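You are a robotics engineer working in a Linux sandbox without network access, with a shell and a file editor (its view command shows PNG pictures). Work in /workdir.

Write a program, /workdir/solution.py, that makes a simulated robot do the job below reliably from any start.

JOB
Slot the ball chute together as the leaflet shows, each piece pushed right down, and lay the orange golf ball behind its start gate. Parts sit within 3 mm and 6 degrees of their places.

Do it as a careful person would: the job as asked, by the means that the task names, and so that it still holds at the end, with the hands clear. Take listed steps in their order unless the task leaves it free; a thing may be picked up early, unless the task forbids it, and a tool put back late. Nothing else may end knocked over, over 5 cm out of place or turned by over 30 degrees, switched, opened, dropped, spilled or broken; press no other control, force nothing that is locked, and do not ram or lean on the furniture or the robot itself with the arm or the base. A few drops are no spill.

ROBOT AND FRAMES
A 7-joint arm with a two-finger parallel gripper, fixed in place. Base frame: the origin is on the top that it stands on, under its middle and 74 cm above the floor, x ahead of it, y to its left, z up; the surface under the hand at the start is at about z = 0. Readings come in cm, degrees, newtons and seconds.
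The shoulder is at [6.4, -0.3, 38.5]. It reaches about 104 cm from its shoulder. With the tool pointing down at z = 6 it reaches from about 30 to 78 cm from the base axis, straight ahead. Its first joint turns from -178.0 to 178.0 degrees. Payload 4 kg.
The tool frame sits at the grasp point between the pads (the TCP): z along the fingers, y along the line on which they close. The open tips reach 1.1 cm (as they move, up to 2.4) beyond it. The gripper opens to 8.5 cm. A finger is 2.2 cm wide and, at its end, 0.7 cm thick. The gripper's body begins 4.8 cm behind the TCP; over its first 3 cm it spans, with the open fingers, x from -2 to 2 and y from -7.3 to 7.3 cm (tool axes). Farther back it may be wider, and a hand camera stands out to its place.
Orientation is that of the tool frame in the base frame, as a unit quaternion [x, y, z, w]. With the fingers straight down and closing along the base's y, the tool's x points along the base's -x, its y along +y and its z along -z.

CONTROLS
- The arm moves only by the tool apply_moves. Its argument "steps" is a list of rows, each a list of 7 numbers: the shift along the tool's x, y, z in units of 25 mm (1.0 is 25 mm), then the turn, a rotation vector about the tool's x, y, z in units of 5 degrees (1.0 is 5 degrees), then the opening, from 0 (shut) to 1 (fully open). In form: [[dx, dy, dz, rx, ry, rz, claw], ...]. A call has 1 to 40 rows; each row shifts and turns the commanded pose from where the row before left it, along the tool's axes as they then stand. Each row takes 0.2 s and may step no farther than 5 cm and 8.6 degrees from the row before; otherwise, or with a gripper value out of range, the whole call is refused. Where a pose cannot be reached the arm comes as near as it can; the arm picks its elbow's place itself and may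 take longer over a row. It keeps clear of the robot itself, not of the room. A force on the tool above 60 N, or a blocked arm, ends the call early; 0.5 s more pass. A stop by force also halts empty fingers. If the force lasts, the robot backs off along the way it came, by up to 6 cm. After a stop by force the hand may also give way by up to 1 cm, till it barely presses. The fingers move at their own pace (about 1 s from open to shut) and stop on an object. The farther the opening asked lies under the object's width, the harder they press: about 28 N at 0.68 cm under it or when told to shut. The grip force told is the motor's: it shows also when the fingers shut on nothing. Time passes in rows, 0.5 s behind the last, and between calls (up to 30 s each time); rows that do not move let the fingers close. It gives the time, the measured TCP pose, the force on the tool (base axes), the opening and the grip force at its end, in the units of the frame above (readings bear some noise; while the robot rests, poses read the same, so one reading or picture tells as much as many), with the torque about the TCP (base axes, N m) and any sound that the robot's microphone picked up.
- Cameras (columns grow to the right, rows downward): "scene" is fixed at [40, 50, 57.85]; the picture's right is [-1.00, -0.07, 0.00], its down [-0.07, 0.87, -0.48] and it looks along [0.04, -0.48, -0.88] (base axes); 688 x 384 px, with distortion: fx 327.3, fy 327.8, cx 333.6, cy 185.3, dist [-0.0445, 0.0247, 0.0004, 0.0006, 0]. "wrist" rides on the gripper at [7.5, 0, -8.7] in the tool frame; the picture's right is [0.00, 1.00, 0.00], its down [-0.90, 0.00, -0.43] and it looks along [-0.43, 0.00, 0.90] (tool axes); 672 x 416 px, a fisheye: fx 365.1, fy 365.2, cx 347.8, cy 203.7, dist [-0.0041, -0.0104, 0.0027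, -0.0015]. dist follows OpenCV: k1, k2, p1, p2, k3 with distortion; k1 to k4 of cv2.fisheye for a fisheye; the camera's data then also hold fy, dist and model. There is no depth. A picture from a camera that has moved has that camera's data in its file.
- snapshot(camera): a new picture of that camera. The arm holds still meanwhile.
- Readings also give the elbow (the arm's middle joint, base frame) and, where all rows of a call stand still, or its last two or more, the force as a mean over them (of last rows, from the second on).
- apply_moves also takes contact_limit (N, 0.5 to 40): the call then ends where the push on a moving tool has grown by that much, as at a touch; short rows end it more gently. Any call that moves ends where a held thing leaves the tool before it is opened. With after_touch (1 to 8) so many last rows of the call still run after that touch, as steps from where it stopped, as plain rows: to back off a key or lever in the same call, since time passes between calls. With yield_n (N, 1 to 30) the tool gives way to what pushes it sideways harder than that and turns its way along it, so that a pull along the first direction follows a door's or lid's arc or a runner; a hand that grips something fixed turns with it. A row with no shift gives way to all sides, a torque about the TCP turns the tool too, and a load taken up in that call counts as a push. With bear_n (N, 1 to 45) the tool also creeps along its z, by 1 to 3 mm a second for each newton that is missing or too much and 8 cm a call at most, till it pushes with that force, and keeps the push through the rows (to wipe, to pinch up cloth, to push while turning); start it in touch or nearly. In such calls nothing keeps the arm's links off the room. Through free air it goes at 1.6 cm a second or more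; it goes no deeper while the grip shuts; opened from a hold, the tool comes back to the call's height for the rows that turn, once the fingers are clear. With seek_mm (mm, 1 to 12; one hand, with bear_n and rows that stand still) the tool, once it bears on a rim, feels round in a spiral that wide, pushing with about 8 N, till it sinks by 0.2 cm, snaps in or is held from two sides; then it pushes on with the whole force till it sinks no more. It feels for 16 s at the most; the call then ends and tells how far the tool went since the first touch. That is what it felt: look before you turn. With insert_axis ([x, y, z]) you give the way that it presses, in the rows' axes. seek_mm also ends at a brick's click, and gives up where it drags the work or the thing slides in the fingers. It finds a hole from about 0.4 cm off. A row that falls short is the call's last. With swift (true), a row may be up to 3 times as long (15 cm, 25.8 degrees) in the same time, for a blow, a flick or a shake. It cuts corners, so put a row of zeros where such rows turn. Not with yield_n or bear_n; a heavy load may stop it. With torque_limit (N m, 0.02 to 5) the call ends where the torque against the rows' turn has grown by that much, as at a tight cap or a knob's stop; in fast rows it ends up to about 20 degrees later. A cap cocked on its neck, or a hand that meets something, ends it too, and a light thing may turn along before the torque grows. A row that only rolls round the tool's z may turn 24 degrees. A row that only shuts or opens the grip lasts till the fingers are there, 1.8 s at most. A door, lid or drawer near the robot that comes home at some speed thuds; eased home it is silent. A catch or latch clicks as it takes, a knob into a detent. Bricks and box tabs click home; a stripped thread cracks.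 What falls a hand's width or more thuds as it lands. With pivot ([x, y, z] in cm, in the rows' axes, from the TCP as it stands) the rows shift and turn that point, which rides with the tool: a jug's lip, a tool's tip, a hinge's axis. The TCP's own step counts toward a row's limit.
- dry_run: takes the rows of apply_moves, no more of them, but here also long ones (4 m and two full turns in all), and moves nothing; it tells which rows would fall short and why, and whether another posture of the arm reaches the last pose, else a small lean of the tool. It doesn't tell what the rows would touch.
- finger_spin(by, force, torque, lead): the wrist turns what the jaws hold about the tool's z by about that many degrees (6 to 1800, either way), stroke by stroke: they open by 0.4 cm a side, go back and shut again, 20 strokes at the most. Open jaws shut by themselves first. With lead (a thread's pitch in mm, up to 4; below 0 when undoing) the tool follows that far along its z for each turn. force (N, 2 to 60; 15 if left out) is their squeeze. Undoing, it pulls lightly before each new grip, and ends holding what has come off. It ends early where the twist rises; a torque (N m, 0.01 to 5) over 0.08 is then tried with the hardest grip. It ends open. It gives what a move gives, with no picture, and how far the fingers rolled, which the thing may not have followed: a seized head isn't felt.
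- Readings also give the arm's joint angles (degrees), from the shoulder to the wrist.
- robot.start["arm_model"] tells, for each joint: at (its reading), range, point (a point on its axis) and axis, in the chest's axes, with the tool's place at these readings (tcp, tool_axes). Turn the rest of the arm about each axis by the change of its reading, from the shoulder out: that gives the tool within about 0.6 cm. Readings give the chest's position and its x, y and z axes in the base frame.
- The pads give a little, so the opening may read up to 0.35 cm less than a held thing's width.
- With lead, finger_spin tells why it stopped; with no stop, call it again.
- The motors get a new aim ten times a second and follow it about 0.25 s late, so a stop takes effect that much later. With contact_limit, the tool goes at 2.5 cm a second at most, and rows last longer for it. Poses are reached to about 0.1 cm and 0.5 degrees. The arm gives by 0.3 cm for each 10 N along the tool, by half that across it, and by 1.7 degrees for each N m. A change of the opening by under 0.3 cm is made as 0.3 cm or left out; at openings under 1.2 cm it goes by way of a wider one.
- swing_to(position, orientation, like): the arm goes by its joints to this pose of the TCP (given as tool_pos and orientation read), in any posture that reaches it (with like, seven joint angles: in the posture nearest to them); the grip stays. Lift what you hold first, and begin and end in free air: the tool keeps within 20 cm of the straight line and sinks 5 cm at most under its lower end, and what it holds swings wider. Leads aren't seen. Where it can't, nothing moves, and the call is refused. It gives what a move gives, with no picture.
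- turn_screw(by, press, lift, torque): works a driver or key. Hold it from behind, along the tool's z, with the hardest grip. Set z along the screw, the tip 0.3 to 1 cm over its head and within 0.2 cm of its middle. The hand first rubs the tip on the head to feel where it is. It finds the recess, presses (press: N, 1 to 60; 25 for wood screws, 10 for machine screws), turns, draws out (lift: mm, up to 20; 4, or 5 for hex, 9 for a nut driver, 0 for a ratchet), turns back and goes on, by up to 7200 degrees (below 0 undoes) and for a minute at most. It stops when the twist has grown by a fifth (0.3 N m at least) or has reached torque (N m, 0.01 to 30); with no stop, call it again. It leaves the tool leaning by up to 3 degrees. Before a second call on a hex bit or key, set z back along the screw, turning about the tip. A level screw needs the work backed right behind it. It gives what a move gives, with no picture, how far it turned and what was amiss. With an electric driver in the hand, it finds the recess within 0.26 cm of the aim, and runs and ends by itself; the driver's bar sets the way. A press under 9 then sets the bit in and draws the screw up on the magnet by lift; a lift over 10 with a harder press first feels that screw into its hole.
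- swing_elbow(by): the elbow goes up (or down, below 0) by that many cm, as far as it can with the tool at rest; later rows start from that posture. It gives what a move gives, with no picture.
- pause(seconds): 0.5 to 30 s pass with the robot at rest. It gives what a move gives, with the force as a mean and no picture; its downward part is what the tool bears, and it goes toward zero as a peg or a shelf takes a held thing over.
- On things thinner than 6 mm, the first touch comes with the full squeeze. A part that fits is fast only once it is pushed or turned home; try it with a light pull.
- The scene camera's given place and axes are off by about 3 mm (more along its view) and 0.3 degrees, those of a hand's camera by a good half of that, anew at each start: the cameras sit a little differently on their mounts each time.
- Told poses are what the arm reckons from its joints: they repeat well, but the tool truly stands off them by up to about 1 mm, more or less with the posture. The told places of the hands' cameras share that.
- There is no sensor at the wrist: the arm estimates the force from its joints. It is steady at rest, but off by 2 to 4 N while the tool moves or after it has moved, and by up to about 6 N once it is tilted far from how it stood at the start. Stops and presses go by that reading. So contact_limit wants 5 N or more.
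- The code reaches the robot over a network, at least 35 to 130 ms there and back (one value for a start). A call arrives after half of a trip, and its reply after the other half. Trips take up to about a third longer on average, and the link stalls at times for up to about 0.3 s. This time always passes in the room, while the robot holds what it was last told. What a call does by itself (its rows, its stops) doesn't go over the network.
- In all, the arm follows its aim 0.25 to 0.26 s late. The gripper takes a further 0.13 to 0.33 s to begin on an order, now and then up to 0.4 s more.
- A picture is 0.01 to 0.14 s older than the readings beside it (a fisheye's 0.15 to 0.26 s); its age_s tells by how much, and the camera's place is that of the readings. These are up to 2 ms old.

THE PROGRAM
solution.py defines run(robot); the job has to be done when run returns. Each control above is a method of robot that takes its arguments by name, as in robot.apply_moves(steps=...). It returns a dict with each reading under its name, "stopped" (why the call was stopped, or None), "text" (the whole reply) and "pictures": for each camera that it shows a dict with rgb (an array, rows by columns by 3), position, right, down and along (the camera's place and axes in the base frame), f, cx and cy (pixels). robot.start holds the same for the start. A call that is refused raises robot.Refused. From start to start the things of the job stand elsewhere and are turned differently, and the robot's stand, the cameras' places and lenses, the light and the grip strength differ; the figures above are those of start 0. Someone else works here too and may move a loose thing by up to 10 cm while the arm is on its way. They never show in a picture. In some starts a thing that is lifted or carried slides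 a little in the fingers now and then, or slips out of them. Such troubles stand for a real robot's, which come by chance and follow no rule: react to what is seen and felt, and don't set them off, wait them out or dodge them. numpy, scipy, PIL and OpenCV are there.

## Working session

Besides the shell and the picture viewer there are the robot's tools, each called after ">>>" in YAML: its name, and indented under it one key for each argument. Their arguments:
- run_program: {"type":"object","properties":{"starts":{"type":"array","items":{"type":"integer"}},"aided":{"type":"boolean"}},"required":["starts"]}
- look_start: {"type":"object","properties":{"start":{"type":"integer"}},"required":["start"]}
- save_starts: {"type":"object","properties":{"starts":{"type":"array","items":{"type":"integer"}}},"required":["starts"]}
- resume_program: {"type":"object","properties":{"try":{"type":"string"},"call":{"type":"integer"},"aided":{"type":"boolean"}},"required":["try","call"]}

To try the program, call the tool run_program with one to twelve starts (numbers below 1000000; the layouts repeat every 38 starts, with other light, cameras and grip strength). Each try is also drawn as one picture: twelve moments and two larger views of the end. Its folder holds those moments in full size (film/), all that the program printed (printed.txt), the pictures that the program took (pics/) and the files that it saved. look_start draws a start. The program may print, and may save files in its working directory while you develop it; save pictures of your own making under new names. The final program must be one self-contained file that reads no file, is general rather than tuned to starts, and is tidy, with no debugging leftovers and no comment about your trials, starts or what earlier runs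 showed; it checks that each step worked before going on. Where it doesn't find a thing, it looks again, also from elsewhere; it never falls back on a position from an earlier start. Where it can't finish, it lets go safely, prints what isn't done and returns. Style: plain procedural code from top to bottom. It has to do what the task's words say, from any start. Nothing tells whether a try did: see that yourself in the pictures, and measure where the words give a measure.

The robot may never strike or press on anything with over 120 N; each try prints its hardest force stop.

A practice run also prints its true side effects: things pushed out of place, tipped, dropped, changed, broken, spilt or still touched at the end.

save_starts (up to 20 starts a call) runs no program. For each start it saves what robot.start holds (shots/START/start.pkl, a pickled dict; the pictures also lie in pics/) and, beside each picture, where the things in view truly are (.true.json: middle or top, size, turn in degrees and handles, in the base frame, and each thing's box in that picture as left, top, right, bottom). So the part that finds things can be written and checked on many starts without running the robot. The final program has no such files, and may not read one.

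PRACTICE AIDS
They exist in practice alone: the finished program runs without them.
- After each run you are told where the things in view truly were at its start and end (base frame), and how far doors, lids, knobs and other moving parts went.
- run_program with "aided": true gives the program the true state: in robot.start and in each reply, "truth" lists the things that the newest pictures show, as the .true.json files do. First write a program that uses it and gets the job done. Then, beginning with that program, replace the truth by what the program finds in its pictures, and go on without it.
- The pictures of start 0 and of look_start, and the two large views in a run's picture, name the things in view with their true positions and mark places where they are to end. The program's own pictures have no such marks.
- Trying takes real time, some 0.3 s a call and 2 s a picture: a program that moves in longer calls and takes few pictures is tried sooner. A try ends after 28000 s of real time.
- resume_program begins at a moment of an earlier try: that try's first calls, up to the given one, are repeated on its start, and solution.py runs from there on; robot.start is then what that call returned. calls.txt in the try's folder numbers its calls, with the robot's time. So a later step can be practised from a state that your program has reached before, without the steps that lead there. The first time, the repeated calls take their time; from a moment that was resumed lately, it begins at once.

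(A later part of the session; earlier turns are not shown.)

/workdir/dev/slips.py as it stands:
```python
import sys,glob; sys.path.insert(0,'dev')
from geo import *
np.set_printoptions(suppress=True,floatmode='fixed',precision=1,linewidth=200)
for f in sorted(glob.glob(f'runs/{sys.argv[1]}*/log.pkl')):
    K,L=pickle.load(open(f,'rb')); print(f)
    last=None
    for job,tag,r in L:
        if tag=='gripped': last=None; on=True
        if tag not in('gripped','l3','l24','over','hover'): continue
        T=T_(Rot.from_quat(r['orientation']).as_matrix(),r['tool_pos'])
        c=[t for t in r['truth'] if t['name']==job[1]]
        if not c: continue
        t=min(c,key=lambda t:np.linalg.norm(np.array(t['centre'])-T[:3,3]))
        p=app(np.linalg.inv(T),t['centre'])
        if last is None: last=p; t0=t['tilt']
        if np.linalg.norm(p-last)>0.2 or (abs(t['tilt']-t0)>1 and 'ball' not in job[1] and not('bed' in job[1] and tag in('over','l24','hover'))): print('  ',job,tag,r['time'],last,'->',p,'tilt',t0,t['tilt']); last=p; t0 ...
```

>>> run_program:
  starts: [4,6,7,11,12,13,15,17,18,19,20,21]
  aided: true

```text
start 4: the program ran to its end; ended at 229 s after 179 calls; force stops 0; side effects: none; picture: runs/010_start4/film.png
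truly, at the start (base frame, cm): tall brace middle [54.4, 4.9, 6.8], turned 135.0 degrees; short brace middle [58.7, 9.2, 3.2], turned 135.0 degrees; chute bed middle [69.7, 32.9, 2.3], turned -45.0 degrees; chute side middle [37.8, 1.1, 6.3], turned -45.0 degrees; chute side middle [41.4, 4.6, 6.3], turned -45.0 degrees; start gate middle [62.9, 13.4, 3.9], turned 135.0 degrees; orange golf ball middle [67.2, 17.7, 4.0], turned 45.0 degrees; ball chute leaflet middle [30.7, 36.4, 13.3], turned 53.0 degrees; chute base middle [50.6, 21.6, 1.5], turned 45.0 degrees; chute work board middle [54.4, 17.7, 1.3], turned 45.0 degrees
truly, at the end (base frame, cm): tall brace middle [44.5, 15.5, 7.0], turned 135.0 degrees; short brace middle [52.7, 23.7, 3.3], turned 135.0 degrees; chute bed middle [50.9, 21.9, 6.8], turned 45.0 degrees; chute side middle [52.8, 19.7, 7.7], turned 45.0 degrees; chute side middle [48.8, 23.8, 7.7], turned 45.0 degrees; start gate middle [50.1, 21.1, 9.6], turned 135.0 degrees; orange golf ball middle [48.5, 19.4, 10.6], turned 45.0 degrees; chute base middle [50.6, 21.6, 1.5], turned 45.0 degrees; chute work board middle [54.4, 17.7, 1.3], turned 45.0 degrees; ball chute leaflet middle [30.7, 36.4, 13.3], turned 53.0 degrees; green long-sleeved shirt middle [26.0, -12.0, 2.6], its own corners (two of the hem, then the upper outer ends) [[29.7, -14.9, 0.3], [26.9, -18.3, 0.1], [19.9, -14.6, 1.6], [23.0, -3.9, 0.4]], the middle of its top edge [16.7, -16.6, 0.2], 17% lying open

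start 6: the program ran to its end; ended at 214 s after 179 calls; force stops 0; side effects: none; picture: runs/010_start6/film.png
truly, at the start (base frame, cm): tall brace middle [54.4, 4.9, 6.8], turned 135.0 degrees; short brace middle [58.7, 9.2, 3.2], turned 135.0 degrees; chute bed middle [69.7, 32.9, 2.3], turned -45.0 degrees; chute side middle [37.8, 1.1, 6.3], turned -45.0 degrees; chute side middle [41.4, 4.6, 6.3], turned -45.0 degrees; start gate middle [62.9, 13.4, 3.9], turned 135.0 degrees; orange golf ball middle [67.2, 17.7, 4.0], turned 45.0 degrees; chute work board middle [54.5, 17.7, 1.3], turned 45.0 degrees; chute base middle [50.6, 21.6, 1.5], turned 45.0 degrees; ball chute leaflet middle [31.0, 34.6, 13.3], turned 39.0 degrees
truly, at the end (base frame, cm): tall brace middle [44.6, 15.5, 7.0], turned 135.0 degrees; short brace middle [52.7, 23.7, 3.4], turned 135.0 degrees; chute bed middle [50.9, 21.9, 6.8], turned 45.0 degrees; chute side middle [52.8, 19.7, 7.7], turned 45.0 degrees; chute side middle [48.8, 23.8, 7.7], turned 45.0 degrees; start gate middle [50.1, 21.1, 9.5], turned 135.0 degrees; orange golf ball middle [48.4, 19.4, 10.6], turned 45.0 degrees; chute base middle [50.6, 21.6, 1.5], turned 45.0 degrees; chute work board middle [54.5, 17.7, 1.3], turned 45.0 degrees; ball chute leaflet middle [31.0, 34.6, 13.3], turned 39.0 degrees; green long-sleeved shirt middle [26.0, -12.0, 2.6], its own corners (two of the hem, then the upper outer ends) [[29.7, -14.9, 0.3], [26.9, -18.3, 0.1], [19.9, -14.6, 1.6], [23.0, -3.9, 0.4]], the middle of its top edge [16.7, -16.6, 0.2], 17% lying open

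start 7: the program ran to its end; ended at 215 s after 177 calls; force stops 0; side effects: none; picture: runs/010_start7/film.png
truly, at the start (base frame, cm): tall brace middle [54.4, 4.9, 6.8], turned 135.0 degrees; short brace middle [58.7, 9.2, 3.2], turned 135.0 degrees; chute bed middle [69.7, 32.9, 2.3], turned -45.0 degrees; chute side middle [37.8, 1.1, 6.3], turned -45.0 degrees; chute side middle [41.4, 4.6, 6.3], turned -45.0 degrees; start gate middle [62.9, 13.4, 3.9], turned 135.0 degrees; orange golf ball middle [67.2, 17.7, 4.0], turned 45.0 degrees; chute work board middle [54.5, 17.7, 1.3], turned 45.0 degrees; chute base middle [50.6, 21.6, 1.5], turned 45.0 degrees; green long-sleeved shirt middle [26.0, -12.0, 2.6], its own corners (two of the hem, then the upper outer ends) [[29.7, -14.9, 0.3], [26.9, -18.3, 0.1], [19.9, -14.6, 1.6], [23.0, -3.9, 0.4]], the middle of its top edge [16.7, -16.6, 0.2], 17% lying open; ball chute leaflet middle [34.6, 39.9, 13.3], turned 42.0 degrees
truly, at the end (base frame, cm): tall brace middle [44.6, 15.6, 7.0], turned 135.0 degrees; short brace middle [52.7, 23.7, 3.3], turned 135.0 degrees; chute bed middle [51.0, 21.9, 6.8], turned 45.0 degrees; chute side middle [52.8, 19.8, 7.7], turned 45.0 degrees; chute side middle [48.8, 23.8, 7.7], turned 45.0 degrees; start gate middle [50.1, 21.1, 9.5], turned 135.0 degrees; orange golf ball middle [48.5, 19.5, 10.6], turned 45.0 degrees; chute base middle [50.6, 21.6, 1.5], turned 45.0 degrees; chute work board middle [54.5, 17.7, 1.3], turned 45.0 degrees; ball chute leaflet middle [34.6, 39.9, 13.3], turned 42.0 degrees; green long-sleeved shirt middle [26.0, -12.0, 2.6], its own corners (two of the hem, then the upper outer ends) [[29.7, -14.9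, 0.3], [26.9, -18.3, 0.1], [19.9, -14.6, 1.6], [23.0, -3.9, 0.4]], the middle of its top edge [16.7, -16.6, 0.2], 17% lying open

start 11: the program ran to its end; ended at 220 s after 184 calls; force stops 0; side effects: none; picture: runs/010_start11/film.png
truly, at the start (base frame, cm): tall brace middle [40.0, 42.0, 6.8], turned -180.0 degrees; short brace middle [40.0, 48.0, 3.2], turned 180.0 degrees; chute bed middle [31.0, 72.5, 2.3], turned 0.0 degrees; chute side middle [31.0, 27.5, 6.3], turned 0.0 degrees; chute side middle [31.0, 32.5, 6.3], turned 0.0 degrees; start gate middle [40.0, 54.0, 3.9], turned 180.0 degrees; orange golf ball middle [40.0, 60.0, 4.0], turned 90.0 degrees; green long-sleeved shirt middle [31.9, 9.9, 2.6], its own corners (two of the hem, then the upper outer ends) [[36.5, 10.5, 0.3], [37.0, 6.1, 0.1], [29.4, 3.8, 1.6], [24.0, 13.5, 0.4]], the middle of its top edge [28.6, 0.1, 0.2], 17% lying open; chute work board middle [31.0, 51.0, 1.3], turned 90.0 degrees; chute base middle [25.5, 51.0, 1.5], turned 90.0 degrees
truly, at the end (base frame, cm): tall brace middle [25.5, 42.5, 7.0], turned 180.0 degrees; short brace middle [25.5, 53.9, 3.4], turned -180.0 degrees; chute bed middle [25.4, 51.3, 6.8], turned 90.0 degrees; chute side middle [28.4, 52.2, 9.6], turned 90.0 degrees; chute side middle [22.7, 52.2, 9.6], turned 90.0 degrees; start gate middle [25.6, 51.5, 11.5], turned 179.0 degrees; orange golf ball middle [25.8, 48.8, 10.3], turned 97.0 degrees; chute base middle [25.5, 51.0, 1.5], turned 90.0 degrees; chute work board middle [31.0, 51.0, 1.3], turned 90.0 degrees; ball chute leaflet middle [2.6, 52.4, 13.3], turned 86.0 degrees; green long-sleeved shirt middle [31.9, 9.9, 2.6], its own corners (two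 of the hem, then the upper outer ends) [[36.5, 10.5, 0.3], [37.0, 6.1, 0.1], [29.4, 3.8, 1.6], [24.0, 13.5, 0.4]], the middle of its top edge [28.6, 0.1, 0.2], 17% lying open

start 12: the program ran to its end; ended at 220 s after 177 calls; force stops 0; side effects: none; picture: runs/010_start12/film.png
truly, at the start (base frame, cm): tall brace middle [35.0, 37.0, 6.8], turned -180.0 degrees; short brace middle [35.0, 43.0, 3.2], turned -180.0 degrees; chute bed middle [26.0, 67.5, 2.3], turned 0.0 degrees; chute side middle [26.0, 22.5, 6.3], turned 0.0 degrees; chute side middle [26.0, 27.5, 6.3], turned 0.0 degrees; start gate middle [35.0, 49.0, 3.9], turned -180.0 degrees; orange golf ball middle [35.0, 55.0, 4.0], turned 90.0 degrees; ball chute leaflet middle [-1.3, 49.0, 13.3], turned 91.0 degrees; chute base middle [20.5, 46.0, 1.5], turned 90.0 degrees; chute work board middle [26.0, 46.0, 1.3], turned 90.0 degrees
truly, at the end (base frame, cm): tall brace middle [20.4, 37.5, 7.0], turned -180.0 degrees; short brace middle [20.5, 49.0, 3.3], turned 180.0 degrees; chute bed middle [26.0, 67.7, 2.3], turned 0.0 degrees; chute side middle [23.3, 46.3, 9.8], turned 90.0 degrees; chute side middle [17.6, 46.2, 7.7], turned 90.0 degrees; start gate middle [20.4, 45.5, 11.4], turned -179.0 degrees; orange golf ball middle [20.4, 40.0, 4.5], turned 127.0 degrees; chute base middle [20.5, 46.0, 1.5], turned 90.0 degrees; chute work board middle [26.0, 46.0, 1.3], turned 90.0 degrees; ball chute leaflet middle [-1.3, 49.0, 13.3], turned 91.0 degrees; green long-sleeved shirt middle [26.9, 4.9, 2.6], its own corners (two of the hem, then the upper outer ends) [[31.5, 5.5, 0.3], [32.0, 1.1, 0.1], [24.4, -1.2, 1.6], [19.0, 8.5, 0.4]], the middle of its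 top edge [23.6, -4.9, 0.2], 17% lying open
(2, 'chute bed') l24 stopped in row 4: the held thing left the tool; the commanded pose is now the measured one
{'stopped in row 4': 'the held thing left the tool; the commanded pose is now the measured one'}

start 13: the program ran to its end; ended at 223 s after 183 calls; force stops 0; side effects: none; picture: runs/010_start13/film.png
truly, at the start (base frame, cm): tall brace middle [54.4, 4.9, 6.8], turned 135.0 degrees; short brace middle [58.7, 9.2, 3.2], turned 135.0 degrees; chute bed middle [69.7, 32.9, 2.3], turned -45.0 degrees; chute side middle [37.8, 1.1, 6.3], turned -45.0 degrees; chute side middle [41.4, 4.6, 6.3], turned -45.0 degrees; start gate middle [62.9, 13.4, 3.9], turned 135.0 degrees; orange golf ball middle [67.2, 17.7, 4.0], turned 45.0 degrees; ball chute leaflet middle [31.9, 37.5, 13.3], turned 51.0 degrees; chute base middle [50.6, 21.6, 1.5], turned 45.0 degrees
truly, at the end (base frame, cm): tall brace middle [44.6, 15.5, 7.0], turned 135.0 degrees; short brace middle [52.7, 23.7, 3.4], turned 135.0 degrees; chute bed middle [51.0, 21.8, 6.8], turned 44.0 degrees; chute side middle [52.8, 19.7, 7.7], turned 45.0 degrees; chute side middle [48.8, 23.8, 7.7], turned 45.0 degrees; start gate middle [50.1, 21.1, 9.6], turned 135.0 degrees; orange golf ball middle [48.6, 19.3, 10.6], turned 45.0 degrees; chute base middle [50.6, 21.6, 1.5], turned 45.0 degrees; chute work board middle [54.5, 17.7, 1.3], turned 45.0 degrees; ball chute leaflet middle [31.9, 37.5, 13.3], turned 51.0 degrees; green long-sleeved shirt middle [26.0, -12.0, 2.6], its own corners (two of the hem, then the upper outer ends) [[29.7, -14.9, 0.3], [26.9, -18.3, 0.1], [19.9, -14.6, 1.6], [23.0, -3.9, 0.4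]], the middle of its top edge [16.7, -16.6, 0.2], 17% lying open

start 15: the program ran to its end; ended at 223 s after 180 calls; force stops 0; side effects: none; picture: runs/010_start15/film.png
truly, at the start (base frame, cm): tall brace middle [35.0, 42.0, 6.8], turned -180.0 degrees; short brace middle [35.0, 48.0, 3.2], turned 180.0 degrees; chute bed middle [26.0, 72.5, 2.3], turned 0.0 degrees; chute side middle [26.0, 27.5, 6.3], turned 0.0 degrees; chute side middle [26.0, 32.5, 6.3], turned 0.0 degrees; start gate middle [35.0, 54.0, 3.9], turned 180.0 degrees; orange golf ball middle [35.0, 60.0, 4.0], turned 90.0 degrees; green long-sleeved shirt middle [26.9, 9.9, 2.6], its own corners (two of the hem, then the upper outer ends) [[31.5, 10.5, 0.3], [32.0, 6.1, 0.1], [24.4, 3.8, 1.6], [19.0, 13.5, 0.4]], the middle of its top edge [23.6, 0.1, 0.2], 17% lying open; chute work board middle [26.0, 51.0, 1.3], turned 90.0 degrees
truly, at the end (base frame, cm): tall brace middle [20.5, 42.4, 7.0], turned 180.0 degrees; short brace middle [20.5, 54.0, 3.4], turned 180.0 degrees; chute bed middle [20.5, 51.4, 6.8], turned 90.0 degrees; chute side middle [23.4, 51.2, 7.7], turned 90.0 degrees; chute side middle [17.7, 51.2, 7.7], turned 90.0 degrees; start gate middle [20.5, 50.3, 9.5], turned 180.0 degrees; orange golf ball middle [20.8, 47.9, 10.6], turned 89.0 degrees; chute base middle [20.5, 51.0, 1.5], turned 90.0 degrees; chute work board middle [26.0, 51.0, 1.3], turned 90.0 degrees; ball chute leaflet middle [-4.3, 49.7, 13.3], turned 86.0 degrees; green long-sleeved shirt middle [26.9, 9.9, 2.6], its own corners (two of the hem, then the upper outer ends) [[31.5, 10.5, 0.3], [32.0, 6.1, 0.1], [24.4, 3.8, 1.6], [19.0, 13.5, 0.4]], the middle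 of its top edge [23.6, 0.1, 0.2], 17% lying open

start 17: the program ran to its end; ended at 213 s after 176 calls; force stops 0; side effects: none; picture: runs/010_start17/film.png
truly, at the start (base frame, cm): tall brace middle [30.0, 42.0, 6.8], turned -180.0 degrees; short brace middle [30.0, 48.0, 3.2], turned 180.0 degrees; chute bed middle [21.0, 72.5, 2.3], turned 0.0 degrees; chute side middle [21.0, 27.5, 6.3], turned 0.0 degrees; chute side middle [21.0, 32.5, 6.3], turned 0.0 degrees; start gate middle [30.0, 54.0, 3.9], turned 180.0 degrees; orange golf ball middle [30.0, 60.0, 4.0], turned 90.0 degrees; chute work board middle [21.0, 51.0, 1.3], turned 90.0 degrees; chute base middle [15.5, 51.0, 1.5], turned 90.0 degrees
truly, at the end (base frame, cm): tall brace middle [15.5, 42.5, 7.0], turned 180.0 degrees; short brace middle [15.5, 54.0, 3.3], turned 180.0 degrees; chute bed middle [15.5, 51.4, 6.8], turned 90.0 degrees; chute side middle [18.4, 51.3, 7.7], turned 90.0 degrees; chute side middle [12.7, 51.3, 7.7], turned 90.0 degrees; start gate middle [15.5, 50.3, 9.6], turned 180.0 degrees; orange golf ball middle [15.6, 48.0, 10.6], turned 90.0 degrees; chute base middle [15.5, 51.0, 1.5], turned 90.0 degrees; chute work board middle [21.0, 51.0, 1.3], turned 90.0 degrees; ball chute leaflet middle [-8.8, 50.3, 13.3], turned 92.0 degrees; green long-sleeved shirt middle [21.9, 9.9, 2.6], its own corners (two of the hem, then the upper outer ends) [[26.5, 10.5, 0.3], [27.0, 6.1, 0.1], [19.4, 3.8, 1.6], [14.0, 13.5, 0.4]], the middle of its top edge [18.6, 0.1, 0.2], 17% lying open

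start 18: the program ran to its end; ended at 211 s after 182 calls; force stops 0; side effects: none; picture: runs/010_start18/film.png
truly, at the start (base frame, cm): tall brace middle [40.0, 32.0, 6.8], turned -180.0 degrees; short brace middle [40.0, 38.0, 3.2], turned -180.0 degrees; chute bed middle [31.0, 62.5, 2.3], turned 0.0 degrees; chute side middle [31.0, 17.5, 6.3], turned 0.0 degrees; chute side middle [31.0, 22.5, 6.3], turned 0.0 degrees; start gate middle [40.0, 44.0, 3.9], turned -180.0 degrees; orange golf ball middle [40.0, 50.0, 4.0], turned 90.0 degrees; green long-sleeved shirt middle [31.9, -0.1, 2.6], its own corners (two of the hem, then the upper outer ends) [[36.5, 0.5, 0.3], [37.0, -3.9, 0.1], [29.4, -6.2, 1.6], [24.0, 3.5, 0.4]], the middle of its top edge [28.6, -9.9, 0.2], 17% lying open; chute work board middle [31.0, 41.0, 1.3], turned 90.0 degrees; chute base middle [25.5, 41.0, 1.5], turned 90.0 degrees
truly, at the end (base frame, cm): tall brace middle [25.5, 32.5, 7.0], turned 180.0 degrees; short brace middle [25.5, 44.0, 3.3], turned 180.0 degrees; chute bed middle [25.6, 41.5, 6.8], turned 89.0 degrees; chute side middle [28.4, 41.3, 7.7], turned 90.0 degrees; chute side middle [22.7, 41.3, 7.7], turned 90.0 degrees; start gate middle [25.5, 40.3, 9.5], turned 180.0 degrees; orange golf ball middle [25.8, 38.0, 10.6], turned 90.0 degrees; chute base middle [25.5, 41.0, 1.5], turned 90.0 degrees; chute work board middle [31.0, 41.0, 1.3], turned 90.0 degrees; ball chute leaflet middle [1.3, 44.8, 13.3], turned 97.0 degrees; green long-sleeved shirt middle [31.9, -0.1, 2.6], its own corners (two of the hem, then the upper outer ends) [[36.5, 0.5, 0.3], [37.0, -3.9, 0.1], [29.4, -6.2, 1.6], [24.0, 3.5, 0.4]], the middle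 of its top edge [28.6, -9.9, 0.2], 17% lying open

start 19: the program ran to its end; ended at 211 s after 181 calls; force stops 0; side effects: none; picture: runs/010_start19/film.png
truly, at the start (base frame, cm): tall brace middle [35.0, 37.0, 6.8], turned -180.0 degrees; short brace middle [35.0, 43.0, 3.2], turned -180.0 degrees; chute bed middle [26.0, 67.5, 2.3], turned 0.0 degrees; chute side middle [26.0, 22.5, 6.3], turned 0.0 degrees; chute side middle [26.0, 27.5, 6.3], turned 0.0 degrees; start gate middle [35.0, 49.0, 3.9], turned -180.0 degrees; orange golf ball middle [35.0, 55.0, 4.0], turned 90.0 degrees; chute base middle [20.5, 46.0, 1.5], turned 90.0 degrees; ball chute leaflet middle [-2.1, 49.5, 13.3], turned 95.0 degrees; chute work board middle [26.0, 46.0, 1.3], turned 90.0 degrees; folded t-shirt middle [3.9, 85.0, 3.1], turned 91.0 degrees; folded t-shirt middle [3.9, 85.8, 1.0], turned 89.0 degrees; red t-shirt middle [29.8, 88.0, 2.2], its own corners (two of the hem, then the upper outer ends) [[34.8, 90.4, 0.3], [29.4, 87.4, 0.2], [26.5, 94.2, 0.1], [34.2, 76.5, 0.1]], the middle of its top edge [25.2, 84.5, 0.2], 22% lying open
truly, at the end (base frame, cm): tall brace middle [20.5, 37.5, 7.0], turned 180.0 degrees; short brace middle [20.5, 49.0, 3.4], turned 180.0 degrees; chute bed middle [20.7, 46.4, 6.8], turned 89.0 degrees; chute side middle [23.4, 46.3, 7.7], turned 90.0 degrees; chute side middle [17.7, 46.3, 7.7], turned 90.0 degrees; start gate middle [20.5, 45.3, 9.5], turned 180.0 degrees; orange golf ball middle [20.6, 43.0, 10.6], turned 90.0 degrees; chute base middle [20.5, 46.0, 1.5], turned 90.0 degrees; chute work board middle [26.0, 46.0, 1.3], turned 90.0 degrees; ball chute leaflet middle [-2.1, 49.5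, 13.3], turned 95.0 degrees; green long-sleeved shirt middle [26.9, 4.9, 2.6], its own corners (two of the hem, then the upper outer ends) [[31.5, 5.5, 0.3], [32.0, 1.1, 0.1], [24.4, -1.2, 1.6], [19.0, 8.5, 0.4]], the middle of its top edge [23.6, -4.9, 0.2], 17% lying open

start 20: the program ran to its end; ended at 227 s after 176 calls; force stops 0; side effects: none; picture: runs/010_start20/film.png
truly, at the start (base frame, cm): tall brace middle [35.0, 37.0, 6.8], turned -180.0 degrees; short brace middle [35.0, 43.0, 3.2], turned 180.0 degrees; chute bed middle [26.0, 67.5, 2.3], turned 0.0 degrees; chute side middle [26.0, 22.5, 6.3], turned 0.0 degrees; chute side middle [26.0, 27.5, 6.3], turned 0.0 degrees; start gate middle [35.0, 49.0, 3.9], turned 180.0 degrees; orange golf ball middle [35.0, 55.0, 4.0], turned 90.0 degrees; chute work board middle [26.0, 46.0, 1.3], turned 90.0 degrees; chute base middle [20.5, 46.0, 1.5], turned 90.0 degrees; green long-sleeved shirt middle [26.9, 4.9, 2.6], its own corners (two of the hem, then the upper outer ends) [[31.5, 5.5, 0.3], [32.0, 1.1, 0.1], [24.4, -1.2, 1.6], [19.0, 8.5, 0.4]], the middle of its top edge [23.6, -4.9, 0.2], 17% lying open
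truly, at the end (base frame, cm): tall brace middle [20.5, 37.3, 7.0], turned -180.0 degrees; short brace middle [21.7, 46.0, 2.7], turned -180.0 degrees; chute bed middle [20.3, 46.1, 6.8], turned 91.0 degrees; chute side middle [23.2, 46.1, 8.4], turned 91.0 degrees; chute side middle [17.7, 46.0, 8.4], turned 89.0 degrees; start gate middle [20.9, 45.3, 10.7], turned 174.0 degrees; orange golf ball middle [20.6, 42.8, 10.6], turned 90.0 degrees; chute base middle [20.5, 46.0, 1.5], turned 90.0 degrees; chute work board middle [26.0, 46.0, 1.3], turned 90.0 degrees; ball chute leaflet middle [-3.2, 45.7, 13.3], turned 92.0 degrees; green long-sleeved shirt middle [26.9, 4.9, 2.6], its own corners (two of the hem, then the upper outer ends) [[31.5, 5.5, 0.3], [32.0, 1.1, 0.1], [24.4, -1.2, 1.6], [19.0, 8.5, 0.4]], the middle of its top edge [23.6, -4.9, 0.2], 17% lying open
(1, 'short brace') over stopped in row 4: the held thing left the tool; the commanded pose is now the measured one
{'heard': 'thud', 'stopped in row 4': 'the held thing left the tool; the commanded pose is now the measured one'}

start 21: the program ran to its end; ended at 218 s after 179 calls; force stops 0; side effects: none; picture: runs/010_start21/film.png
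truly, at the start (base frame, cm): tall brace middle [35.0, 47.0, 6.8], turned -180.0 degrees; short brace middle [35.0, 53.0, 3.2], turned -180.0 degrees; chute bed middle [26.0, 77.5, 2.3], turned 0.0 degrees; chute side middle [26.0, 32.5, 6.3], turned 0.0 degrees; chute side middle [26.0, 37.5, 6.3], turned 0.0 degrees; start gate middle [35.0, 59.0, 3.9], turned -180.0 degrees; orange golf ball middle [35.0, 65.0, 4.0], turned 90.0 degrees; ball chute leaflet middle [-4.6, 58.6, 13.3], turned 84.0 degrees; chute base middle [20.5, 56.0, 1.5], turned 90.0 degrees
truly, at the end (base frame, cm): tall brace middle [20.3, 46.6, 7.1], turned 180.0 degrees; short brace middle [20.4, 58.1, 3.4], turned 180.0 degrees; chute bed middle [19.1, 57.8, 8.3], turned 88.0 degrees; chute side middle [23.2, 55.3, 7.7], turned 89.0 degrees; chute side middle [17.5, 55.4, 7.7], turned 90.0 degrees; start gate middle [26.4, 58.3, 4.6], turned -167.0 degrees; orange golf ball middle [20.8, 55.7, 4.5], turned 135.0 degrees; chute base middle [20.4, 55.1, 1.5], turned 90.0 degrees; chute work board middle [26.0, 56.0, 1.3], turned 90.0 degrees; ball chute leaflet middle [-4.6, 58.6, 13.3], turned 84.0 degrees; green long-sleeved shirt middle [26.9, 14.9, 2.6], its own corners (two of the hem, then the upper outer ends) [[31.5, 15.5, 0.3], [32.0, 11.1, 0.1], [24.4, 8.8, 1.6], [19.0, 18.5, 0.4]], the middle of its top edge [23.6, 5.1, 0.2], 17% lying open
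far': 1}
{'stops so far': 1}
{'stops so far': 1}
{'stops so far': 1}
{'stops so far': 1}
{'stops so far': 1}
{'stops so far': 1}
{'stops so far': 1}
{'stops so far': 1}
{'stops so far': 1}
{'stops so far': 1}
{'stops so far': 1}
{'stops so far': 1}
{'stops so far': 1}
{'stops so far': 1}
{'stops so far': 1}
{'stops so far': 1}
{'stops so far': 1}
{'stops so far': 1}
{'stops so far': 1}
{'stops so far': 1}
{'stops so far': 1}
{'stops so far': 1}
{'stops so far': 1}
{'stops so far': 1}
{'stops so far': 1}
{'stops so far': 1}
{'stops so far': 1}
{'stops so far': 1}
{'stops so far': 1}
{'stops so far': 1}
{'stops so far': 1}
{'stops so far': 1}
{'stops so far': 1}
{'stops so far': 1}
{'stops so far': 1}
(2, 'chute bed') h-0.10 stopped in row 9: the held thing left the tool; the commanded pose is now the measured one
{'stops so far': 1, 'stopped in row 9': 'the held thing left the tool; the commanded pose is now the measured one'}
{'stops so far': 1}
{'stops so far': 1}
{'stops so far': 1}
{'stops so far': 1}
{'stops so far': 1}
{'stops so far': 1}
{'stops so far': 1}
{'stops so far': 1}
{'stops so far': 1}
{'stops so far': 1}
{'stops so far': 1}
{'stops so far': 1}
{'stops so far': 1}
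{'stops so far': 1}
{'stops so far': 1}
{'stops so far': 1}
{'stops so far': 1}
{'stops so far': 1}
{'stops so far': 1}
{'stops so far': 1}
{'stops so far': 1}
{'stops so far': 1}
{'stops so far': 1}
{'stops so far': 1}
{'stops so far': 1}
{'stops so far': 1}
{'stops so far': 1}
{'stops so far': 1}
{'stops so far': 1}
{'stops so far': 1}
{'stops so far': 1}
{'stops so far': 1}
{'stops so far': 1}
{'stops so far': 1}
{'stops so far': 1}
{'stops so far': 1}
{'stops so far': 1}
{'stops so far': 1}
{'stops so far': 1}
{'stops so far': 1}
{'stops so far': 1}
{'stops so far': 1}
{'stops so far': 1}
{'stops so far': 1}
{'stops so far': 1}
{'stops so far': 1}
{'stops so far': 1}
{'stops so far': 1}
{'stops so far': 1}
{'stops so far': 1}
{'stops so far': 1}
{'stops so far': 1}
{'stops so far': 1}
{'stops so far': 1}
{'stops so far': 1}
{'stops so far': 1}
{'stops so far': 1}
{'stops so far': 1}
{'stops so far': 1}
{'stops so far': 1}
{'stops so far': 1}
{'stops so far': 1}
{'stops so far': 1}
{'stops so far': 1}
{'stops so far': 1}
{'stops so far': 1}
{'stops so far': 1}
{'stops so far': 1}
{'stops so far': 1}
{'stops so far': 1}
{'stops so far': 1}
{'stops so far': 1}
{'stops so far': 1}
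{'stops so far': 1}
{'stops so far': 1}
{'stops so far': 1}
{'stops so far': 1}
{'stops so far': 1}
```

```bash
cd /workdir; python3 dev/slips.py 010
```

```text
runs/010_start11/log.pkl
   (3, 'chute side') over 112.4 [4.4 0.0 2.2] -> [4.6 0.1 3.5] tilt 0 6
runs/010_start12/log.pkl
   (2, 'chute bed') l24 78.8 [3.4 0.0 0.5] -> [ 3.5 -0.2 15.9] tilt 0 0
   (2, 'chute bed') over 81.8 [ 3.5 -0.2 15.9] -> [30.2  5.6 12.2] tilt 0 0
   (2, 'chute bed') hover 85.1 [30.2  5.6 12.2] -> [26.6  5.5  2.1] tilt 0 0
   (3, 'chute side') l24 111.5 [4.4 0.0 2.2] -> [4.5 0.1 2.7] tilt 0 2
   (4, 'chute side') over 146.9 [ 4.4 -0.0  2.2] -> [4.7 0.0 3.6] tilt 0 6
runs/010_start13/log.pkl
runs/010_start15/log.pkl
runs/010_start17/log.pkl
runs/010_start18/log.pkl
runs/010_start19/log.pkl
   (5, 'start gate') over 171.8 [0.0 0.0 2.2] -> [ 0.0 -0.0  2.5] tilt 0 0
runs/010_start20/log.pkl
   (0, 'tall brace') hover 27.3 [ 0.0 -0.0  3.1] -> [ 0.0 -0.0  3.5] tilt 0 0
   (1, 'short brace') over 51.6 [ 0.0 -0.0  2.2] -> [ 1.2  0.6 19.4] tilt 1 0
   (1, 'short brace') hover 55.2 [ 1.2  0.6 19.4] -> [1.3 0.9 4.3] tilt 0 9
   (3, 'chute side') over 112.4 [4.5 0.1 2.2] -> [4.5 0.0 2.6] tilt 1 2
runs/010_start21/log.pkl
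runs/010_start4/log.pkl
runs/010_start6/log.pkl
   (0, 'tall brace') l24 22.7 [-0.1 -0.0  3.2] -> [-0.1 -0.0  3.6] tilt 0 1
   (2, 'chute bed') hover 81.8 [3.6 0.0 0.5] -> [ 3.6 -0.0  1.0] tilt 0 24
   (3, 'chute side') l3 104.3 [4.4 0.0 2.2] -> [4.5 0.0 2.5] tilt 0 1
runs/010_start7/log.pkl
```

```bash
cd /workdir; grep -v "^{'stops so far': 1}" runs/010_start21/printed.txt | cut -c1-400; python3 - <<'E'
import pickle
K,L=pickle.load(open('runs/010_start21/log.pkl','rb'))
for job,tag,r in L:
    if job and job[0]==2: print(tag,r['time'],r['tool_pos'],r['contact_force'],r['opening'],r['gripper_force'],[(t['centre'],t['tilt']) for t in r['truth'] if t['name'] in('chute bed','chute base')])
E
```

```text
None  stopped in row 2: the arm was blocked (arm near the robot's body); the commanded pose is now the measured one
{'stops so far': 1, 'stopped in row 2': "the arm was blocked (arm near the robot's body); the commanded pose is now the measured one"}
(2, 'chute bed') h-0.10 stopped in row 9: the held thing left the tool; the commanded pose is now the measured one
{'stops so far': 1, 'stopped in row 9': 'the held thing left the tool; the commanded pose is now the measured one'}
 61.8 [22.59, 77.23, 12.45] [0.9, 0.7, -1.6] 6.84 0.1 [([26.0, 77.5, 2.3], 0), ([20.5, 55.9, 1.5], 0)]
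 64.6 [22.51, 77.13, 3.29] [0.8, 0.8, -1.2] 6.84 0.0 [([26.0, 77.5, 2.3], 0), ([20.5, 55.9, 1.5], 0)]
  settle 65.3 [22.56, 77.2, 3.2] [0.2, -4.0, 9.7] 6.96 3.3 [([26.0, 77.5, 2.3], 0), ([20.5, 55.9, 1.5], 0)]
  settle 66.1 [22.56, 77.22, 3.18] [-0.4, -5.2, 10.7] 6.99 4.6 [([26.0, 77.5, 2.3], 0), ([20.5, 55.9, 1.5], 0)]
  settle 66.8 [22.56, 77.25, 3.16] [-0.4, -6.6, 11.6] 6.99 5.2 [([26.0, 77.5, 2.3], 0), ([20.5, 55.9, 1.5], 0)]
  settle 67.6 [22.56, 77.37, 3.19] [-0.6, -6.6, 10.9] 6.99 5.4 [([26.0, 77.5, 2.3], 0), ([20.5, 55.9, 1.5], 0)]
gripped 69.9 [22.7, 77.49, 3.41] [-0.1, -5.1, 12.2] 4.52 11.9 [([26.0, 77.7, 2.3], 0), ([20.5, 55.9, 1.5], 0)]
l3 72.4 [22.48, 77.47, 5.34] [1.9, 0.2, -2.6] 4.52 11.8 [([25.8, 77.7, 4.3], 0), ([20.5, 55.9, 1.5], 0)]
l24 74.1 [22.55, 77.26, 23.61] [0.8, 1.3, 1.6] 4.52 11.8 [([25.9, 77.5, 22.5], 2), ([20.5, 55.9, 1.5], 0)]
over 77.0 [20.51, 53.55, 23.91] [1.6, 1.9, 0.4] 4.52 11.6 [([20.3, 56.3, 21.7], 20), ([20.5, 55.9, 1.5], 0)]
 78.2 [20.47, 53.47, 13.63] [1.1, -0.5, 0.5] 4.52 11.2 [([20.2, 56.2, 11.4], 20), ([20.5, 55.9, 1.5], 0)]
hover 80.1 [20.46, 53.45, 13.64] [1.5, -0.7, 0.6] 4.52 11.0 [([20.2, 56.2, 11.5], 20), ([20.5, 55.9, 1.5], 0)]
  settle 80.8 [20.51, 53.52, 12.65] [0.5, 0.8, 1.3] 4.52 10.6 [([20.2, 56.2, 10.5], 20), ([20.5, 55.9, 1.5], 0)]
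  settle 81.6 [20.47, 53.61, 12.63] [0.4, 0.4, -0.1] 4.52 11.8 [([20.2, 56.3, 10.5], 20), ([20.5, 55.9, 1.5], 0)]
  settle 82.3 [20.47, 53.59, 12.62] [0.5, 0.4, 0.0] 4.52 11.9 [([20.2, 56.3, 10.5], 20), ([20.5, 55.9, 1.5], 0)]
  settle 83.1 [20.57, 53.71, 12.62] [-0.6, 0.3, -0.1] 4.52 11.4 [([20.3, 56.4, 10.5], 20), ([20.5, 55.9, 1.5], 0)]
h2.50 85.4 [20.48, 53.65, 11.31] [2.4, 1.4, -0.7] 4.47 11.4 [([20.2, 56.2, 8.7], 28), ([20.5, 55.9, 1.5], 0)]
h-0.10 87.7 [20.47, 53.72, 8.8] [1.7, 0.6, 0.6] 4.0 0.0 [([20.7, 57.2, 9.0], 37), ([20.5, 55.9, 1.5], 0)]
 88.5 [20.47, 53.72, 8.81] [1.6, 0.5, 0.9] 4.0 0.4 [([20.8, 57.2, 9.0], 36), ([20.5, 55.9, 1.5], 0)]
 92.1 [20.57, 53.82, 23.88] [0.6, -0.5, 0.5] 6.0 0.1 [([20.7, 56.8, 8.3], 28), ([20.5, 55.9, 1.5], 0)]
```

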